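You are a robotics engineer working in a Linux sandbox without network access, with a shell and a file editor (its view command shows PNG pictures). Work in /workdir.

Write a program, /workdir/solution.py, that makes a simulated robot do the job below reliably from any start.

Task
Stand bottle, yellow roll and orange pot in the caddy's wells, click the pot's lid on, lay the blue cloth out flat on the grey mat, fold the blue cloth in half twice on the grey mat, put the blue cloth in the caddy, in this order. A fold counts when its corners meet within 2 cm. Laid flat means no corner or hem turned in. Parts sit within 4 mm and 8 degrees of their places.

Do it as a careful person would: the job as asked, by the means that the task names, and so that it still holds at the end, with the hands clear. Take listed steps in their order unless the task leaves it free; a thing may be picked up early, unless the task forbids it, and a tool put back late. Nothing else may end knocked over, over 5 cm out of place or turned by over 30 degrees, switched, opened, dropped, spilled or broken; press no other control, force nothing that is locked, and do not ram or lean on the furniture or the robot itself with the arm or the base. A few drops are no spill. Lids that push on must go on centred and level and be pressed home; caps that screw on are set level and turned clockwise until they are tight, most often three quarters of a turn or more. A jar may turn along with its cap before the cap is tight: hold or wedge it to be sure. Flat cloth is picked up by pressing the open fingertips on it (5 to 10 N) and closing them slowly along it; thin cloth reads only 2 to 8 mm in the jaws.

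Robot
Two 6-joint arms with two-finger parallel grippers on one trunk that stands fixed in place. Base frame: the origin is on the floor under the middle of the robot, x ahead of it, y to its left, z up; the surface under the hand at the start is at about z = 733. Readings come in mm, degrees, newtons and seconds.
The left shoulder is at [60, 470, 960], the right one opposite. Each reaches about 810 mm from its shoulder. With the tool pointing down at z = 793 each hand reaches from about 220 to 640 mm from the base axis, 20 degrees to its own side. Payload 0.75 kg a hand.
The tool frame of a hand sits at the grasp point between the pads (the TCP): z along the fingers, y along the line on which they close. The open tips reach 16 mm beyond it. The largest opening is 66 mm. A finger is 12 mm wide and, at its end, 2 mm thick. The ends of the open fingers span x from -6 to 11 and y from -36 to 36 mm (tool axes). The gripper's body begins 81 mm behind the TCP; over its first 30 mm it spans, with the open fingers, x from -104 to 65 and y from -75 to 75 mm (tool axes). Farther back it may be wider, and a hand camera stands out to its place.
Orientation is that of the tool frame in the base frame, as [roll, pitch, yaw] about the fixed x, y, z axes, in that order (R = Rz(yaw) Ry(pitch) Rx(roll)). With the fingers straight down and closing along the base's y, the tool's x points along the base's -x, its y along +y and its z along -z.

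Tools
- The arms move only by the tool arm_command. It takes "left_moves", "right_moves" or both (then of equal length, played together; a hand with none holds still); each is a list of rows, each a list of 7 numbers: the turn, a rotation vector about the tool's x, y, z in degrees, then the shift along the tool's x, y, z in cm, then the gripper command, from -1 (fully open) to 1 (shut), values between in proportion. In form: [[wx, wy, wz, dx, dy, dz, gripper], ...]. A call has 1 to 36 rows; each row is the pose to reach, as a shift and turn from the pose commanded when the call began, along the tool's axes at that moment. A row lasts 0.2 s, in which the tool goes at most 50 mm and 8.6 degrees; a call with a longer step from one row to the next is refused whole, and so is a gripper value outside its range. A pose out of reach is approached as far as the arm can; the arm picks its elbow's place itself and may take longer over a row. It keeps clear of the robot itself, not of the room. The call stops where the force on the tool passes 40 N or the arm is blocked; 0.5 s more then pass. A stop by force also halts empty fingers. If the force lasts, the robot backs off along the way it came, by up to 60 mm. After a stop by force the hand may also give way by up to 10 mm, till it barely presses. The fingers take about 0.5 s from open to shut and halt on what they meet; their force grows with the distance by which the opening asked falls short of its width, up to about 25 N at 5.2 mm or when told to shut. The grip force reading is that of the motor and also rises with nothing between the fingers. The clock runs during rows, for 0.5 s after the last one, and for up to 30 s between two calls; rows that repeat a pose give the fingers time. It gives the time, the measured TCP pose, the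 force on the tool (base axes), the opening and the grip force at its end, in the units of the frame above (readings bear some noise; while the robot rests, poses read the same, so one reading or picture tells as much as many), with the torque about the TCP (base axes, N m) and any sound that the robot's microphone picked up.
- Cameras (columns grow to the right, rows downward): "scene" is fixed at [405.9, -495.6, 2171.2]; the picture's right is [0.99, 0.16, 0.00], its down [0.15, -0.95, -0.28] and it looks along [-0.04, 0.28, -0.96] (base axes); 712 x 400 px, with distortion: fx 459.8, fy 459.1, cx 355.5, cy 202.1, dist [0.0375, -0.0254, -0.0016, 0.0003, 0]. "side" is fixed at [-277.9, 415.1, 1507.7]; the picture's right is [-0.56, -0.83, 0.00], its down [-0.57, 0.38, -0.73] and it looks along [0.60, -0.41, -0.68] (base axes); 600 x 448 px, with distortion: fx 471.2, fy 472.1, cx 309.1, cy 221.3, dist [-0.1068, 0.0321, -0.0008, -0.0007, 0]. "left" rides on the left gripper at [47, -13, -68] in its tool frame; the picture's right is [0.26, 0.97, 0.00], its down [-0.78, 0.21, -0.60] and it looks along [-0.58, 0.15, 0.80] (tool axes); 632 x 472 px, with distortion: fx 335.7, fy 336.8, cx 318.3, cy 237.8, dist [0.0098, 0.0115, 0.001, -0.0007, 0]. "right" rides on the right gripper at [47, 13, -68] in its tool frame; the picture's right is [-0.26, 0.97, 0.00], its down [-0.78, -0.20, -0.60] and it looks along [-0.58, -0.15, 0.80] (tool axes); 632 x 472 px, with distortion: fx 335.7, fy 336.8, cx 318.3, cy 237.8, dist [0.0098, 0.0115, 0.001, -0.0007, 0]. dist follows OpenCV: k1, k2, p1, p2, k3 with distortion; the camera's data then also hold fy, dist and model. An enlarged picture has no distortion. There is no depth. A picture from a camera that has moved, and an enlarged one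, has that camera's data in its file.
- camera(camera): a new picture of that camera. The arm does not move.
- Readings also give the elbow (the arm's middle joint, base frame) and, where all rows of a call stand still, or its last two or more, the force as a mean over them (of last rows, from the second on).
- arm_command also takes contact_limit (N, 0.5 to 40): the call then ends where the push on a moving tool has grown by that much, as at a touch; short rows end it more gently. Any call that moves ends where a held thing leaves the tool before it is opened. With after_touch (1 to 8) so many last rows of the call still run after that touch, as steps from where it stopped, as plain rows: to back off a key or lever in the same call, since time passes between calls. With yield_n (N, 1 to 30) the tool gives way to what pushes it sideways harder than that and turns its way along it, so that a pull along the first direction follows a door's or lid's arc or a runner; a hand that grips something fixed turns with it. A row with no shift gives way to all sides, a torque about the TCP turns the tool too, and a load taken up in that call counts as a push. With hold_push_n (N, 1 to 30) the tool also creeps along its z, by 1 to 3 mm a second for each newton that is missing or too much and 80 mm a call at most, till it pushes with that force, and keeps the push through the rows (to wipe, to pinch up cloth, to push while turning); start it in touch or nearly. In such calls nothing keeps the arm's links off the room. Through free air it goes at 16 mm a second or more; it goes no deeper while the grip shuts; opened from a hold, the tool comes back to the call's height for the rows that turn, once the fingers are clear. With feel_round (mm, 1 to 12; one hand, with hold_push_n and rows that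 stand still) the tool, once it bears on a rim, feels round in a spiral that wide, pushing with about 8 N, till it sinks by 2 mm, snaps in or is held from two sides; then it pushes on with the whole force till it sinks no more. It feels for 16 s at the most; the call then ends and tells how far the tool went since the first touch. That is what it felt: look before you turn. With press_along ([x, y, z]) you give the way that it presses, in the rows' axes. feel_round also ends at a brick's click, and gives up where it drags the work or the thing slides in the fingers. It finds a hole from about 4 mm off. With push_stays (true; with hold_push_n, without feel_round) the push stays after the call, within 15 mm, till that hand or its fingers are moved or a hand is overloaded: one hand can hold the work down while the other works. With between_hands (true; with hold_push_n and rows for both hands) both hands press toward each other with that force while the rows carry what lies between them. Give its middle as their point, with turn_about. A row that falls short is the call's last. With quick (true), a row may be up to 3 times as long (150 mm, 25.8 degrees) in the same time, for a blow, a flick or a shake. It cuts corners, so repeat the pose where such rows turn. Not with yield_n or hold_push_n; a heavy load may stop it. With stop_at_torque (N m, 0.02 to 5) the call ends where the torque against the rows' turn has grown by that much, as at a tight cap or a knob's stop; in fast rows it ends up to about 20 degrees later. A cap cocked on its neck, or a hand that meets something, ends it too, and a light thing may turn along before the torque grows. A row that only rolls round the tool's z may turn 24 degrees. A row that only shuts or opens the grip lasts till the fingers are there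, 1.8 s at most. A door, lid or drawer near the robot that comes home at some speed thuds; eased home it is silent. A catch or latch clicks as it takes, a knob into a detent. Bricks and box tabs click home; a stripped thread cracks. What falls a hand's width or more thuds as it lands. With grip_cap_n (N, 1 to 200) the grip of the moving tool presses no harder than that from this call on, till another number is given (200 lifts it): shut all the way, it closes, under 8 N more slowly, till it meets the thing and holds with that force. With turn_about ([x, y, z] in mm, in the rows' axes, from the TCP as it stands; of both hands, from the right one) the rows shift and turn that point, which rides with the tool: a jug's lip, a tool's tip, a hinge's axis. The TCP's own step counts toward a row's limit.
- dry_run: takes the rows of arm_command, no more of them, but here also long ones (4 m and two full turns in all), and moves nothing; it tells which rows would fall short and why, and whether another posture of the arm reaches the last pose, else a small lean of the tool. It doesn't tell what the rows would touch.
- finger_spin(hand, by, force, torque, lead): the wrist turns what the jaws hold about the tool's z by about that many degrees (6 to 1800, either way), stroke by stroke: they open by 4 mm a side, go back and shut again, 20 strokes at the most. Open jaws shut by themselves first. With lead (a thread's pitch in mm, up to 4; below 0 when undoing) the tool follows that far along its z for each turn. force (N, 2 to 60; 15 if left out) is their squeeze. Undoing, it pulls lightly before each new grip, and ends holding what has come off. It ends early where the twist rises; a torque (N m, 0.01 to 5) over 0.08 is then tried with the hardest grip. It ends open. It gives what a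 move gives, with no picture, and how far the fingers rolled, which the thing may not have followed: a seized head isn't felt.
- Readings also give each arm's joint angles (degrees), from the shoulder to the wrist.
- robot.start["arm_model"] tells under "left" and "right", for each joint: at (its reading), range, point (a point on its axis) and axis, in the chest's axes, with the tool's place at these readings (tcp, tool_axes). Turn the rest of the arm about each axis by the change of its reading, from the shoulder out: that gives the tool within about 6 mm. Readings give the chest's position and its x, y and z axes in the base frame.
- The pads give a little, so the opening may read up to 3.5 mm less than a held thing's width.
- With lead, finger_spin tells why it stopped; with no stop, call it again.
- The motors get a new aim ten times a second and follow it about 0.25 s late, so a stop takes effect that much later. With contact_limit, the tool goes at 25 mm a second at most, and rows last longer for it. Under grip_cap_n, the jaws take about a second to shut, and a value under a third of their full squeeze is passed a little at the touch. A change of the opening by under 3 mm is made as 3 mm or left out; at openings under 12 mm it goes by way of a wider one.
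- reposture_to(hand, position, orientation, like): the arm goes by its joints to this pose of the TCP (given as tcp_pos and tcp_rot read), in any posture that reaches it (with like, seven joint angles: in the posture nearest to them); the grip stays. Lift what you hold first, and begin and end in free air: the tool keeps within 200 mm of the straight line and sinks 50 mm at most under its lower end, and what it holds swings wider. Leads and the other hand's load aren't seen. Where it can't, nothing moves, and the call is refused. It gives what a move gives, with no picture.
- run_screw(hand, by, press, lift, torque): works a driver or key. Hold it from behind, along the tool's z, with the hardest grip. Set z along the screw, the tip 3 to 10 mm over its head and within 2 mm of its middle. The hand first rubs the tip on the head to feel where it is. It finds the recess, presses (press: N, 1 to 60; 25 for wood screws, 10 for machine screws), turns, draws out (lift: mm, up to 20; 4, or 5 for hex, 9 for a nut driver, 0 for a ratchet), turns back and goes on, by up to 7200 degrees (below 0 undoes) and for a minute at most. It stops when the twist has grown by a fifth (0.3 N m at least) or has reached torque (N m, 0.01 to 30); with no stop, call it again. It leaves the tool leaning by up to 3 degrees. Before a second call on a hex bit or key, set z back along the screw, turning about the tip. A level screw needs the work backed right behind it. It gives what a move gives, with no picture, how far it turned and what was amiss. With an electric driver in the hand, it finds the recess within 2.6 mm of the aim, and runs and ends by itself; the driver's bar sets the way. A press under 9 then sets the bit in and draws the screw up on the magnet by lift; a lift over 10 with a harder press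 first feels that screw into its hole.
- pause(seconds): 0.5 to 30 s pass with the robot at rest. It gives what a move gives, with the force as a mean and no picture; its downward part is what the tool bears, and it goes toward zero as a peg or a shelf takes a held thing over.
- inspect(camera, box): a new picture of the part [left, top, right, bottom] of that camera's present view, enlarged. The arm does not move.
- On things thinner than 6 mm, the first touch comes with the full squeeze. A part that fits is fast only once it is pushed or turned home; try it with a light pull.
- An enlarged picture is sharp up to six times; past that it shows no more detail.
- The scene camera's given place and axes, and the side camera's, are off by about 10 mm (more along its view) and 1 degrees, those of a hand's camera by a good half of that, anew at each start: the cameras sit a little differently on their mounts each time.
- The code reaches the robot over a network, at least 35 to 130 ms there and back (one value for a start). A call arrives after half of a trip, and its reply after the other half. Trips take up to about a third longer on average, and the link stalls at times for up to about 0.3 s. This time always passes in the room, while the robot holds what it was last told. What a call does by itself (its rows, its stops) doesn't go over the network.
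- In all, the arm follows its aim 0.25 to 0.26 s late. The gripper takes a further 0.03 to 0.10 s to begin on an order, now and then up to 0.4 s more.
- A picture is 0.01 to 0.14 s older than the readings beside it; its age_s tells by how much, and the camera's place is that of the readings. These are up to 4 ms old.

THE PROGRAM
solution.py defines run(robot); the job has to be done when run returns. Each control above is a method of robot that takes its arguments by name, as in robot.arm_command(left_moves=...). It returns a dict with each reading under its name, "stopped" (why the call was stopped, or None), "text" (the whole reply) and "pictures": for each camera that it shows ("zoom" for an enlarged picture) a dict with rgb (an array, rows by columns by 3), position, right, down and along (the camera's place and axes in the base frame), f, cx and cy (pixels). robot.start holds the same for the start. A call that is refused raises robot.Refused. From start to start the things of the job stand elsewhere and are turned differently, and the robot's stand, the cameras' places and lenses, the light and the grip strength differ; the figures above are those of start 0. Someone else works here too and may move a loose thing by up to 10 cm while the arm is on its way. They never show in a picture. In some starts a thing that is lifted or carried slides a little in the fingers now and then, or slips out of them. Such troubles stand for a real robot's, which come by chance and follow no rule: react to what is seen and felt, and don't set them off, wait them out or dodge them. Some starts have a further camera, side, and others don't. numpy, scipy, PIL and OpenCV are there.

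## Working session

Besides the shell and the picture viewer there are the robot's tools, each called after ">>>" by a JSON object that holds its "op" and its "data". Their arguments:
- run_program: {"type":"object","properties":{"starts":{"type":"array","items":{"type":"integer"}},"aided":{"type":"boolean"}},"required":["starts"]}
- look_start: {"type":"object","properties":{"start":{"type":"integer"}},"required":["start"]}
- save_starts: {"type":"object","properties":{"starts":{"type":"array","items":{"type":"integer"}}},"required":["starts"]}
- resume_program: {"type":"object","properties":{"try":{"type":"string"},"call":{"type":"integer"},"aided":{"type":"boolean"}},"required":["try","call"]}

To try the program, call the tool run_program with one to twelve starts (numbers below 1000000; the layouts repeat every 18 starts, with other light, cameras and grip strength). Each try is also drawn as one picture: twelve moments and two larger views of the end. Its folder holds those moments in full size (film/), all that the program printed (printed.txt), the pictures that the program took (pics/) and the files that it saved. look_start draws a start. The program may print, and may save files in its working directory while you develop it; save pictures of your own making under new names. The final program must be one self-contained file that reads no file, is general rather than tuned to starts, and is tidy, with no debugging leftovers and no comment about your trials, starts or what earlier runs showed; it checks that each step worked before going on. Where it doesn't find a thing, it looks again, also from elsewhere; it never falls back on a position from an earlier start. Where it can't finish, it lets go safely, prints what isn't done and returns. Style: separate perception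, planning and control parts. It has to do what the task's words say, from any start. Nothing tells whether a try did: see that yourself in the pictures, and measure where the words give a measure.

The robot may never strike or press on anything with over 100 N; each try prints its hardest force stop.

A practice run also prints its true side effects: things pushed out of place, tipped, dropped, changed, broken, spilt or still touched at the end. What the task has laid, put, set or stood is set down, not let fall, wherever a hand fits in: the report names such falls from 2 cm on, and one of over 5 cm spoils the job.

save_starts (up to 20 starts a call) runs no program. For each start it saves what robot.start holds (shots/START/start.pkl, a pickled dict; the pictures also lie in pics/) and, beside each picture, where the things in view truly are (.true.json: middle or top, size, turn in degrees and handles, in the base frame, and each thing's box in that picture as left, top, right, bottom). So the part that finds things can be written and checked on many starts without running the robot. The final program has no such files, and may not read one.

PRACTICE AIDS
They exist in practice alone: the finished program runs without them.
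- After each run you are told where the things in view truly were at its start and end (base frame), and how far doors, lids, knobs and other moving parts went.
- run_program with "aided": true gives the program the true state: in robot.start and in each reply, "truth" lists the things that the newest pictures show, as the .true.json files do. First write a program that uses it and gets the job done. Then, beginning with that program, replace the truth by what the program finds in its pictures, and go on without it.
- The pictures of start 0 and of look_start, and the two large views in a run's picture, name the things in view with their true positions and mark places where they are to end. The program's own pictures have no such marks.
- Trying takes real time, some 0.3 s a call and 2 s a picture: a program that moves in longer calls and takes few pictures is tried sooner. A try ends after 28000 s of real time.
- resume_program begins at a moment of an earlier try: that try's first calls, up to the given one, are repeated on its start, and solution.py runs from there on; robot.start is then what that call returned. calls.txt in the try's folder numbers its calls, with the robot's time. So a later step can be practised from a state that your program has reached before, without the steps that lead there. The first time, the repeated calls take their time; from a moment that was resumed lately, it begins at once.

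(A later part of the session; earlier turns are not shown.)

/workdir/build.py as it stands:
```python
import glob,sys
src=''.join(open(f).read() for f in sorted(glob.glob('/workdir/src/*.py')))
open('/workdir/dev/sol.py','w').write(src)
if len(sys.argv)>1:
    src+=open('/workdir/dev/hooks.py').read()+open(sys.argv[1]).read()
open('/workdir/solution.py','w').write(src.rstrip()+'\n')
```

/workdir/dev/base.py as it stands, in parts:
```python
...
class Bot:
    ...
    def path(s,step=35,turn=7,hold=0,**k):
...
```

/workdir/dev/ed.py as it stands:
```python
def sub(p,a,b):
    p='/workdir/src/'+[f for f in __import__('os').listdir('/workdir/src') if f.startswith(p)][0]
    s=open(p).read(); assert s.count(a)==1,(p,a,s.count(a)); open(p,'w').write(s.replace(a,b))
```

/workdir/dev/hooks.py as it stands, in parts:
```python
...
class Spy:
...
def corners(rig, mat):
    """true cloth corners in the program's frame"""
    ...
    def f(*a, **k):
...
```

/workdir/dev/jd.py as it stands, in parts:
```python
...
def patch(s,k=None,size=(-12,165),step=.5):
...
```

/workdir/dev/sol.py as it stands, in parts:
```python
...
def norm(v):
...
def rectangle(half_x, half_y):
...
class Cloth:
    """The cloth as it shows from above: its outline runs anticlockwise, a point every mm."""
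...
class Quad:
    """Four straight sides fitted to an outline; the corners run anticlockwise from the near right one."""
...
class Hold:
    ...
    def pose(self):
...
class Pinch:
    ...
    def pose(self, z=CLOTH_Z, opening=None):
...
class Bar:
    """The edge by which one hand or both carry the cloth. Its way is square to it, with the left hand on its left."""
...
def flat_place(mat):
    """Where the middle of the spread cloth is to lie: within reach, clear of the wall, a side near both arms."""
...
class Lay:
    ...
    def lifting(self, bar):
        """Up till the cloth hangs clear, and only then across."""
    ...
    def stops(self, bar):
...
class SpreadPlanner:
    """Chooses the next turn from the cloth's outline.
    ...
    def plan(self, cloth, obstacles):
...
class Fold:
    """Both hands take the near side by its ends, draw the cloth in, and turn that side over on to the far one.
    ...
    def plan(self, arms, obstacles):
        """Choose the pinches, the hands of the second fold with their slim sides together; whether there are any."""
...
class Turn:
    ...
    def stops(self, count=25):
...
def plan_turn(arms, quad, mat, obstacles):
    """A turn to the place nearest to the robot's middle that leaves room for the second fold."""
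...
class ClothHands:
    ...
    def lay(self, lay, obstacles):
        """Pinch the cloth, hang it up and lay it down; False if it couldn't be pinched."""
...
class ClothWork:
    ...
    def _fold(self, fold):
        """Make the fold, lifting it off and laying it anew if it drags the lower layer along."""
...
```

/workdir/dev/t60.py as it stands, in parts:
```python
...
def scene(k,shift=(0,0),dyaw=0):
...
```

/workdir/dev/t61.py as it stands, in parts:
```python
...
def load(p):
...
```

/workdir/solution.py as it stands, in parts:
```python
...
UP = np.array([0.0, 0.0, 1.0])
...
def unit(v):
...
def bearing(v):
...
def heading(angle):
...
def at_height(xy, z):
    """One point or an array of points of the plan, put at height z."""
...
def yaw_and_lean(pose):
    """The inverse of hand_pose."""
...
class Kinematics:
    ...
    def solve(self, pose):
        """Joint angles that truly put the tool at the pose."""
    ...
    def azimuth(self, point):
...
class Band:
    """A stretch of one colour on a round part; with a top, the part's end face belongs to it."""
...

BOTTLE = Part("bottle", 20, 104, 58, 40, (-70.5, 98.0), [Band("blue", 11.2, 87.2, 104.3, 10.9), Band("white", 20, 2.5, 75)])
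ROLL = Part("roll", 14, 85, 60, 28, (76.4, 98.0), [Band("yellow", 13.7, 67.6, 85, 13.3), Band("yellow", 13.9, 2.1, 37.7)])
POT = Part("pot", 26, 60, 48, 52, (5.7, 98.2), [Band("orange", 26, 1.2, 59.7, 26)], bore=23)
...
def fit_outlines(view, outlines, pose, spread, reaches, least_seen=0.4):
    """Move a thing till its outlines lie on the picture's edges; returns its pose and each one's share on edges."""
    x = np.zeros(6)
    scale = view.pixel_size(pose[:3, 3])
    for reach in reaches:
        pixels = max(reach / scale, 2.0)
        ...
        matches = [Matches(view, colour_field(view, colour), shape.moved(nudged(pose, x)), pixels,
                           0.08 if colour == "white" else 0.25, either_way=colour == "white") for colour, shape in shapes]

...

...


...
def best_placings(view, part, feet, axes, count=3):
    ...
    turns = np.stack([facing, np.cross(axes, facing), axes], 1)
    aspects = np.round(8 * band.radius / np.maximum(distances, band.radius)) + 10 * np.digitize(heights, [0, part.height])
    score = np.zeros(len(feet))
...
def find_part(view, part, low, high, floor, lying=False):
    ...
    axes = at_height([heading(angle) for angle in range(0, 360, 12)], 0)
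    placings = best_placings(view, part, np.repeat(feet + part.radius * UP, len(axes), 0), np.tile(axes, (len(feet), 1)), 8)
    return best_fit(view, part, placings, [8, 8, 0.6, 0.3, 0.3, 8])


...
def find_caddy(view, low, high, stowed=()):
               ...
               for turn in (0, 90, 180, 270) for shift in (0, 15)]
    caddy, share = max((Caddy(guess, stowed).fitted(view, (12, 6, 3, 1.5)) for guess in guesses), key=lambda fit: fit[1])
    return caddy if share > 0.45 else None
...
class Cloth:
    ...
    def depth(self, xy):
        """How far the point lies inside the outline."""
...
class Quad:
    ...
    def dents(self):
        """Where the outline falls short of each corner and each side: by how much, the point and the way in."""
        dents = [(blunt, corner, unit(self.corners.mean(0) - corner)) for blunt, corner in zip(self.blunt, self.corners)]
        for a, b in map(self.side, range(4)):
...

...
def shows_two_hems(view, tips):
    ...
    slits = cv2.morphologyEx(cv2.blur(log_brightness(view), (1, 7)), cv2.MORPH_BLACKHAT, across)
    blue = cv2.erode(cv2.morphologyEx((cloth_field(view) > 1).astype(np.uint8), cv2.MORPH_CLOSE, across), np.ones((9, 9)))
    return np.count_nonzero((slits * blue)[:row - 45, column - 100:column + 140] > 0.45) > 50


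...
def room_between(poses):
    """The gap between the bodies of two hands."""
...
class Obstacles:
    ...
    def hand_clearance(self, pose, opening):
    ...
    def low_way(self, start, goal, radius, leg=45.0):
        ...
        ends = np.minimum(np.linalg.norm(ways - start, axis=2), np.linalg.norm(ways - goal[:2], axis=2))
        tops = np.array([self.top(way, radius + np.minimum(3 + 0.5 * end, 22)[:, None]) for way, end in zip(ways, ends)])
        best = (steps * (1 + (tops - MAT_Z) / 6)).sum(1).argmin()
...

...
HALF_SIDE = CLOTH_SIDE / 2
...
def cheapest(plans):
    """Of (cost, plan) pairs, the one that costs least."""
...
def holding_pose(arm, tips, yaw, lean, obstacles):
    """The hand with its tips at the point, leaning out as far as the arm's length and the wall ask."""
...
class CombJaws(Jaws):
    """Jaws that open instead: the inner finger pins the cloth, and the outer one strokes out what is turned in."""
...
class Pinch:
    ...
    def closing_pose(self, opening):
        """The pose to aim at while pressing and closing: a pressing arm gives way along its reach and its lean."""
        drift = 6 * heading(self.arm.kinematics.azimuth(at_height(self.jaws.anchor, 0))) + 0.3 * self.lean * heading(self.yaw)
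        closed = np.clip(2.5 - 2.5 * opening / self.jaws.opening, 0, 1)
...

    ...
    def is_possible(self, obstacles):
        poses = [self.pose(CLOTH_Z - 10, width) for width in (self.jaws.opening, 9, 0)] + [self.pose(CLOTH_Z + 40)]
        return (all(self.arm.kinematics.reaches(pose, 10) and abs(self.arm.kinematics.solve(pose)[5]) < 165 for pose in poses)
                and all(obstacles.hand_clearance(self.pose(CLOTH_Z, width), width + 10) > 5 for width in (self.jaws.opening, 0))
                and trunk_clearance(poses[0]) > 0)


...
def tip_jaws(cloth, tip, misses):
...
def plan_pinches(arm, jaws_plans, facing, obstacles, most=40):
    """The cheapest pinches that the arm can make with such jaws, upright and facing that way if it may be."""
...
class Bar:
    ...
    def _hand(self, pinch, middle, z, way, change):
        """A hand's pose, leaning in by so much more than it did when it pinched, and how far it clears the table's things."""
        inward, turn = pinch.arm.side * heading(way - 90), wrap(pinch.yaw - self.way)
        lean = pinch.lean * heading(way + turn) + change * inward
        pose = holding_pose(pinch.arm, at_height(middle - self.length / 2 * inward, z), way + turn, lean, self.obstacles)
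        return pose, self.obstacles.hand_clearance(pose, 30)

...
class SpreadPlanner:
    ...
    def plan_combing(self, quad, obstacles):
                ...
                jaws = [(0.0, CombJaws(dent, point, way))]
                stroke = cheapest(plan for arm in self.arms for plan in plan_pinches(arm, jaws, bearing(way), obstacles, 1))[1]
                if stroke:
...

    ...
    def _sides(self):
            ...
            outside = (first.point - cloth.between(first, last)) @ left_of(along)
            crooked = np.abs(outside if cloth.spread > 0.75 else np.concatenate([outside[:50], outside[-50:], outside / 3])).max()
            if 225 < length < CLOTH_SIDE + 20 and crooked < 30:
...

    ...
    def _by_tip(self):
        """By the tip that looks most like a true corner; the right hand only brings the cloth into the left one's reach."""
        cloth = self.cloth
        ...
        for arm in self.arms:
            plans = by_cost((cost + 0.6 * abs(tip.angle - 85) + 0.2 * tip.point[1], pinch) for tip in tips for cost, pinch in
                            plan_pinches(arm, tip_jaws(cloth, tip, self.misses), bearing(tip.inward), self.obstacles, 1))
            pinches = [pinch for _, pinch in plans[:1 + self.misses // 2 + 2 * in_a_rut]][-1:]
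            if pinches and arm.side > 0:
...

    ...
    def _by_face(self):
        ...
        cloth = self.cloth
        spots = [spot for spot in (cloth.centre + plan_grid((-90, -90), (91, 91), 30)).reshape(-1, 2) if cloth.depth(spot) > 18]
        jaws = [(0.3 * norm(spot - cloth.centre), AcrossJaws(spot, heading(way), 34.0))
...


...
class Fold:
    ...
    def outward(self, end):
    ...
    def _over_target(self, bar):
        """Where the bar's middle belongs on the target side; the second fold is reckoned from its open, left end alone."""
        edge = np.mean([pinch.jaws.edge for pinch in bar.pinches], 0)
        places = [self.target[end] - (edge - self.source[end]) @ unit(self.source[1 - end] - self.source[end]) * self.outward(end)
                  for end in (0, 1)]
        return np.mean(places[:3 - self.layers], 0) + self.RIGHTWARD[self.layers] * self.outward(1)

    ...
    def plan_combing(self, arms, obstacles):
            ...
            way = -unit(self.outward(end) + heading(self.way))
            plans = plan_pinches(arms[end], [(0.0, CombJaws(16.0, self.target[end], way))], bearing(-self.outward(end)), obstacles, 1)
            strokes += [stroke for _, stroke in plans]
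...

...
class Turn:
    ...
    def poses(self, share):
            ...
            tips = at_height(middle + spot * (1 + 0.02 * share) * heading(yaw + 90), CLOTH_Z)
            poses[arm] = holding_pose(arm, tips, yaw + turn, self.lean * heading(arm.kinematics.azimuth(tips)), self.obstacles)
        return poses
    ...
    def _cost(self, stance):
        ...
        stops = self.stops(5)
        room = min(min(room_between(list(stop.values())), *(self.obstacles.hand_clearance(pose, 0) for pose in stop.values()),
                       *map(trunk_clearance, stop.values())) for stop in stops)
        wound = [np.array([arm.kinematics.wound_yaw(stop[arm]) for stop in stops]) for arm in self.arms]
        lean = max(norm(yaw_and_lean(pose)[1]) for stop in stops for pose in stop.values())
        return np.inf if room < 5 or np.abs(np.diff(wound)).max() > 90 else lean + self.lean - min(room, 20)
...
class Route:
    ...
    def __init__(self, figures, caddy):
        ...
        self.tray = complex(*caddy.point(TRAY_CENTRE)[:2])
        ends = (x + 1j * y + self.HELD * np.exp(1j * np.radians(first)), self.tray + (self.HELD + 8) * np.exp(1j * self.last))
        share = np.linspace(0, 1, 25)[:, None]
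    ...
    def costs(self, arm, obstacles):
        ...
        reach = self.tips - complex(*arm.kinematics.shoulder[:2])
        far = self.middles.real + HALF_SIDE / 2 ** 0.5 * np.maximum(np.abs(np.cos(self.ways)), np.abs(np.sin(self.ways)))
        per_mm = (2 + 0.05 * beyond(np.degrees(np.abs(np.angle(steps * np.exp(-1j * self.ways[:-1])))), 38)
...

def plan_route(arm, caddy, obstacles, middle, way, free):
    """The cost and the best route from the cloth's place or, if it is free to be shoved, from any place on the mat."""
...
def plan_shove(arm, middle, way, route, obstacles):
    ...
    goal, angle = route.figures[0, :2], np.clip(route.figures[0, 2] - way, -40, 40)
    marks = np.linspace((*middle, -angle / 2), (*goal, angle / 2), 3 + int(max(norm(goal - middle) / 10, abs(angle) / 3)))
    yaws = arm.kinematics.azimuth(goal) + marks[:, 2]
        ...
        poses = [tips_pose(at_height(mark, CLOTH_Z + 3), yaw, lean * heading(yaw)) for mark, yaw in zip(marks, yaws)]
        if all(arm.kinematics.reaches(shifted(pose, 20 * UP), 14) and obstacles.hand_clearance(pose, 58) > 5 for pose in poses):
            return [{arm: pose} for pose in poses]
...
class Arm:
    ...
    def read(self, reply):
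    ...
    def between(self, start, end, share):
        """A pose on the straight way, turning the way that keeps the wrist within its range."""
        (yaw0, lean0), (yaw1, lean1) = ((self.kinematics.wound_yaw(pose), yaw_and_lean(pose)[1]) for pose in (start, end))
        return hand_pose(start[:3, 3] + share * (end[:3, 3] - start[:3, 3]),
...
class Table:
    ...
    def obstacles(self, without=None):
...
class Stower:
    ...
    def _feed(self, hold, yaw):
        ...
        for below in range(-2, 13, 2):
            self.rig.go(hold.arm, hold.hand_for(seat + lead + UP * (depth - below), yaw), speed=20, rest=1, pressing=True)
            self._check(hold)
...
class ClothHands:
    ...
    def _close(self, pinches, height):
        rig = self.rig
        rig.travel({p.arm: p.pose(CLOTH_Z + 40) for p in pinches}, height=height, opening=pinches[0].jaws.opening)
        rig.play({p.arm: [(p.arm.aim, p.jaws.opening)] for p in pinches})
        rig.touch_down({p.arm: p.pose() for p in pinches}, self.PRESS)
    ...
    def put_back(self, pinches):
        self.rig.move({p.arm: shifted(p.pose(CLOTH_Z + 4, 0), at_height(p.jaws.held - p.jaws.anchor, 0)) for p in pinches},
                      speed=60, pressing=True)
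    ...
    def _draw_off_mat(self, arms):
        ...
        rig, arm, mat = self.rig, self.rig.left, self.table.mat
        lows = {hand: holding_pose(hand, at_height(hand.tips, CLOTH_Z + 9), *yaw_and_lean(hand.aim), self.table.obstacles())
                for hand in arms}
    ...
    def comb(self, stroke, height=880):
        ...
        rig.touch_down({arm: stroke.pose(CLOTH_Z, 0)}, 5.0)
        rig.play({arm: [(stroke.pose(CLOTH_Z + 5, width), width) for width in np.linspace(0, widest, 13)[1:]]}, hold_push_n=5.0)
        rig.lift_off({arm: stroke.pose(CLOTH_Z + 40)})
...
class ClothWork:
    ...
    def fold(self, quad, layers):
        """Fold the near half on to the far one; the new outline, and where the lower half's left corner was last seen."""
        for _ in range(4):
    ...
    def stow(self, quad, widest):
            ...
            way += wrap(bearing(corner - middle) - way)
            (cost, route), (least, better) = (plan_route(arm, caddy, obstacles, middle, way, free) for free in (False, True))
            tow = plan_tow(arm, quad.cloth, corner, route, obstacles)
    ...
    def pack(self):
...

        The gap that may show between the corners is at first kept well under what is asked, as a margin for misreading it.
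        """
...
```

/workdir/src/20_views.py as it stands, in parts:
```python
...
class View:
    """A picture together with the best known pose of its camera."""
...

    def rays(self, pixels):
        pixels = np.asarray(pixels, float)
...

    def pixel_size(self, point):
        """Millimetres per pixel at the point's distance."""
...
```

```bash
cd /workdir; python3 build.py; cp solution.py /tmp/before.py; cat > /tmp/e2.py <<'E'
import sys,re; sys.path.insert(0,'/workdir/dev')
from ed import sub
s=open('/workdir/src/20_views.py').read()
a=s.index('    def rays(self'); b=s.index('    def pixel_size')
body=s[a:b]; open('/workdir/src/20_views.py','w').write(s[:a]+s[b:])
h=open('/workdir/dev/hooks.py').read()
import textwrap
open('/workdir/dev/hooks.py','w').write('\n'+textwrap.dedent(body)+'View.rays=rays; View.on_plane=on_plane\n'+h)
def br(p,head,tail,indent):
    sub(p,head+' '+tail,head+'\n'+' '*indent+tail)
br('27','(-70.5, 98.0),','[Band("blue"',14)
br('27','(76.4, 98.0),','[Band("yellow", 13.7',12)
br('27','either_way=colour == "white")','for colour, shape in shapes]',19)
sub('27','''    aspects = np.round(8 * band.radius / np.maximum(distances, band.radius)) + 10 * np.digitize(heights, [0, part.height])''',
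'''    aspects = (np.round(8 * band.radius / np.maximum(distances, band.radius))
               + 10 * np.digitize(heights, [0, part.height]))''')
br('27','np.repeat(feet + part.radius * UP, len(axes), 0),','np.tile(axes',29)
br('27','for guess in guesses),','key=lambda fit: fit[1])',23)
br('30','unit(self.corners.mean(0) - corner))','for blunt, corner in zip',17)
br('30','cv2.MORPH_CLOSE, across),','np.ones((9, 9)))',21)
br('40','22)[:, None])','for way, end in zip',25)
sub('45','''        drift = 6 * heading(self.arm.kinematics.azimuth(at_height(self.jaws.anchor, 0))) + 0.3 * self.lean * heading(self.yaw)''',
'''        drift = (6 * heading(self.arm.kinematics.azimuth(at_height(self.jaws.anchor, 0)))
                 + 0.3 * self.lean * heading(self.yaw))''')
br('45','solve(pose)[5]) < 165','for pose in poses)',20)
br('45','width + 10) > 5','for width in (self.jaws.opening, 0))',24)
sub('45','''"""A hand's pose, leaning in by so much more than it did when it pinched, and how far it clears the table's things."""''','''"""A hand's pose, leaning in by so much more than when it pinched, and how far it clears the obstacles."""''')
br('45','self.length / 2 * inward, z),','way + turn, lean, self.obstacles)',28)
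br('45','cheapest(plan for arm in self.arms','for plan in plan_pinches(arm, jaws, bearing(way)',34)
br('45','np.abs(outside if cloth.spread > 0.75','else np.concatenate',29)
sub('45','''"""By the tip that looks most like a true corner; the right hand only brings the cloth into the left one's reach."""''','''"""By the tip most like a true corner; the right hand only brings the cloth into the left one's reach."""''')
sub('45','''pinch) for tip in tips for cost, pinch in
                            plan_pinches(arm, tip_jaws(cloth, tip, self.misses), bearing(tip.inward), self.obstacles, 1))''','''pinch) for tip in tips
                            for cost, pinch in plan_pinches(arm, tip_jaws(cloth, tip, self.misses), bearing(tip.inward),
                                                            self.obstacles, 1))''')
br('45','30)).reshape(-1, 2)','if cloth.depth(spot) > 18]',17)
sub('45','''"""Where the bar's middle belongs on the target side; the second fold is reckoned from its open, left end alone."""''','''"""Where the bar's middle belongs on the target side; a second fold goes by its open, left end alone."""''')
sub('45','''        places = [self.target[end] - (edge - self.source[end]) @ unit(self.source[1 - end] - self.source[end]) * self.outward(end)
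''','''        places = [self.target[end]
                  - (edge - self.source[end]) @ unit(self.source[1 - end] - self.source[end]) * self.outward(end)
''')
br('45','CombJaws(16.0, self.target[end], way))],','bearing(-self.outward(end))',33)
br('45','holding_pose(arm, tips, yaw + turn,','self.lean * heading(arm',38)
br('45','min(room_between(list(stop.values())),','*(self.obstacles.hand_clearance',23)
br('45','np.exp(1j * np.radians(first)),','self.tray + (self.HELD + 8)',16)
sub('45','''        far = self.middles.real + HALF_SIDE / 2 ** 0.5 * np.maximum(np.abs(np.cos(self.ways)), np.abs(np.sin(self.ways)))''',
'''        far = (self.middles.real
               + HALF_SIDE / 2 ** 0.5 * np.maximum(np.abs(np.cos(self.ways)), np.abs(np.sin(self.ways))))''')
br('45','(*goal, angle / 2),','3 + int(max(',24)
br('45','hand_clearance(pose, 58) > 5','for pose in poses):',15)
br('50','yaw_and_lean(pose)[1])','for pose in (start, end))',40)
br('70','(depth - below), yaw),','speed=20, rest=1, pressing=True)',24)
br('80','p.jaws.held - p.jaws.anchor, 0))','for p in pinches},',23)
sub('80','''for p in pinches},
                      speed=60, pressing=True)''','''for p in pinches}, speed=60, pressing=True)''')
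br('80','*yaw_and_lean(hand.aim),','self.table.obstacles())',35)
br('80','np.linspace(0, widest, 13)[1:]]},','hold_push_n=5.0)',17)
sub('80','''"""Fold the near half on to the far one; the new outline, and where the lower half's left corner was last seen."""''','''"""Fold the near half on to the far one; the new outline, and where the lower half's left corner was seen."""''')
br('80','middle, way, free)','for free in (False, True))',46)
sub('80','''The gap that may show between the corners is at first kept well under what is asked, as a margin for misreading it.''','''The gap that may show between the corners is at first kept under what is asked, as a margin for misreading it.''')
E
python3 /tmp/e2.py && python3 build.py && awk 'length>120' solution.py; python3 - <<'E'
import ast
def strip(f):
    t=ast.parse(open(f).read())
    for n in ast.walk(t):
        if isinstance(n,(ast.FunctionDef,ast.ClassDef,ast.Module)):
            n.body=[b for b in n.body if not(isinstance(b,ast.Expr) and isinstance(b.value,ast.Constant)) and not(isinstance(b,ast.FunctionDef) and b.name in('rays','on_plane'))]
    return ast.dump(t)
print(strip('/tmp/before.py')==strip('/workdir/solution.py'))
import builtins,symtable,importlib.util
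sp=importlib.util.spec_from_file_location('s','/workdir/solution.py'); m=importlib.util.module_from_spec(sp); sp.loader.exec_module(m)
def walk(t):
    for s in t.get_symbols():
        if s.is_global() and s.is_referenced() and not hasattr(m,s.get_name()) and not hasattr(builtins,s.get_name()): print('undefined',t.get_name(),s.get_name())
    for c in t.get_children(): walk(c)
walk(symtable.symtable(open('/workdir/solution.py').read(),'s','exec'))
E
grep -n "open(\|import " solution.py; cat dev/t60.py | head -40
```

```text
True
undefined top box
undefined top self
undefined top xy
undefined top radius
undefined top near
7:import itertools
8:import math
10:import cv2
11:import numpy as np
12:from scipy import ndimage
13:from scipy.optimize import differential_evolution, least_squares
14:from scipy.spatial.transform import Rotation
from util import *
import time,types
def scene(k,shift=(0,0),dyaw=0):
    st=pickle.load(open('/workdir/shots/%d/start.pkl'%k,'rb')); rig=Rig(types.SimpleNamespace(start=st))
    t=json.load(open(sorted(glob.glob('/workdir/shots/%d/pics/*scene*.true.json'%k))[0]))['things']
    m=[x for x in t if x['name']=='grey mat'][0]['top']; c=[x for x in t if x['name']=='caddy' and 'centre' in x][0]
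    mat=Mat(np.array(m[:2]),0.); table=Table(rig,mat); table.caddy=Caddy(plan_pose(np.array(c['centre'][:2])+shift,c['yaw']+dyaw,TABLE_Z),PARTS)
    return rig,mat,table
if __name__=='__main__':
  for k in range(18):
    rig,mat,table=scene(k); ob=table.obstacles(); t0=time.time()
    flat=Quad(Cloth(flat_place(mat)+rectangle(HALF_SIDE,HALF_SIDE))); f=Fold(flat,1,mat); ok1=f.plan(rig.arms,ob)
    strip=Quad(Cloth(f.target.mean(0)-(73,0)+rectangle(73,HALF_SIDE))); tn=plan_turn(rig.arms,strip,mat,ob)
    centre=np.array([near_edge(mat)+10+73,tn.goal[1] if tn else 0]); corner=centre+73; t1=time.time()
    brinks=[Brink(rig.right,mat,turn,ob) for turn in (-90,180,90)]
    S=[list(b.shoves(centre,corner)) for b in brinks]; cost,(stops,outw)=cheapest(s for x in S for s in x); t2=time.time()
    last=apply(stops[-1][rig.right],TIPS)[:2]; O=last+103*outw
    p=next(filter(None,(b.plan_pinch(last,O) for b in brinks))); s=plan_stowing(p,table.caddy,ob)
    wells=bearing(table.caddy.point((0,0))-table.caddy.point(TRAY_CENTRE)); both=[Stowing(p,table.caddy,wells+t,ob).cost() for t in (45,-45)]
    print(k,ok1,tn and tn.goal,[len(x) for x in S],'cost %.0f'%cost,'O',(O-mat.centre).round(),'lean',p.lean,len(stops),'| way',s and round(wrap(s.way)),s and s.lean,s and round(s._room(s.lean)),np.array(both),'t %.1f %.1f %.1f'%(t1-t0,t2-t1,time.time()-t2))
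```

```bash
cd /workdir/dev; cat > t70.py <<'E'
from t60 import *
from t61 import load
from unittest import mock
import sol
for k in (0,4,10,13,16,1):
    rig,mat,table=scene(k); ob=table.obstacles()
    flat=Quad(Cloth(flat_place(mat)+rectangle(HALF_SIDE,HALF_SIDE))); f=Fold(flat,1,mat); ok1=f.plan(rig.arms,ob)
    strip=Quad(Cloth(f.target.mean(0)-(73,0)+rectangle(73,HALF_SIDE))); tn=plan_turn(rig.arms,strip,mat,ob)
    g=Fold(Quad(Cloth(tn.goal+rectangle(HALF_SIDE,73))),2,mat); ok2=g.plan(rig.arms,ob)
    w=ClothWork(rig,table); w._sight=lambda *a:None; v=load('/workdir/runs/126_start120/c_896'); rig.hand_view=lambda a:v
    w.hands.carry=w.hands.release=w.hands.comb=lambda *a,**k:True; sol.park=lambda *a:None
    seq=iter([np.array([[9.,7],[9,0]])]+[np.zeros((2,2))]*9); w._follow=lambda *a:next(seq); rig.left.opening=1.8
    with mock.patch.object(sol.Arm,'tips',(v.pose@[0,-12,90,1])[:3]): w._fold(f); w._fold(g)
    p=SpreadPlanner(rig.arms,mat); lay=p.plan(Cloth(mat.centre+rectangle(70,90)),ob); bar=Bar(lay.pinches,ob,lay.pinches[0].yaw+150)
    S=lay.lifting(bar)+lay.stops(bar)
    print(k,ok1,tn.goal,ok2,f.lift,lay.kind,lay.end,[int(norm(yaw_and_lean(s[rig.left])[1])) for s in S],'%.0f'%bar.room)
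E
python3 t70.py; cd ..; python3 build.py; tail -3 solution.py; cp solution.py runs_A_solution.py
```

```text
0 True [446.5   0. ] True 5.3999999999999995 tip [395. 400.] [8, 39, 53, 53, 51, 35, 8, 8, 8] 67
4 True [446.5   0. ] True 5.3999999999999995 tip [395. 359.] [0, 29, 63, 63, 59, 41, 0, 0, 0] 78
10 True [446.5   0. ] True 5.3999999999999995 tip [395. 400.] [24, 55, 54, 54, 52, 36, 24, 24, 24] 51
13 True [461.5   0. ] True 5.3999999999999995 tip [395. 400.] [32, 65, 54, 54, 52, 36, 32, 32, 32] 29
16 True [511.5   0. ] True 5.3999999999999995 tip [445. 400.] [28, 35, 59, 59, 57, 41, 28, 28, 28] 36
1 True [461.5   0. ] True 5.3999999999999995 tip [395. 400.] [16, 45, 53, 53, 51, 35, 16, 16, 16] 55
            let_go(rig)
        except robot.Refused as refusal:
            print(f"The hands could not be taken away: {refusal}")
```

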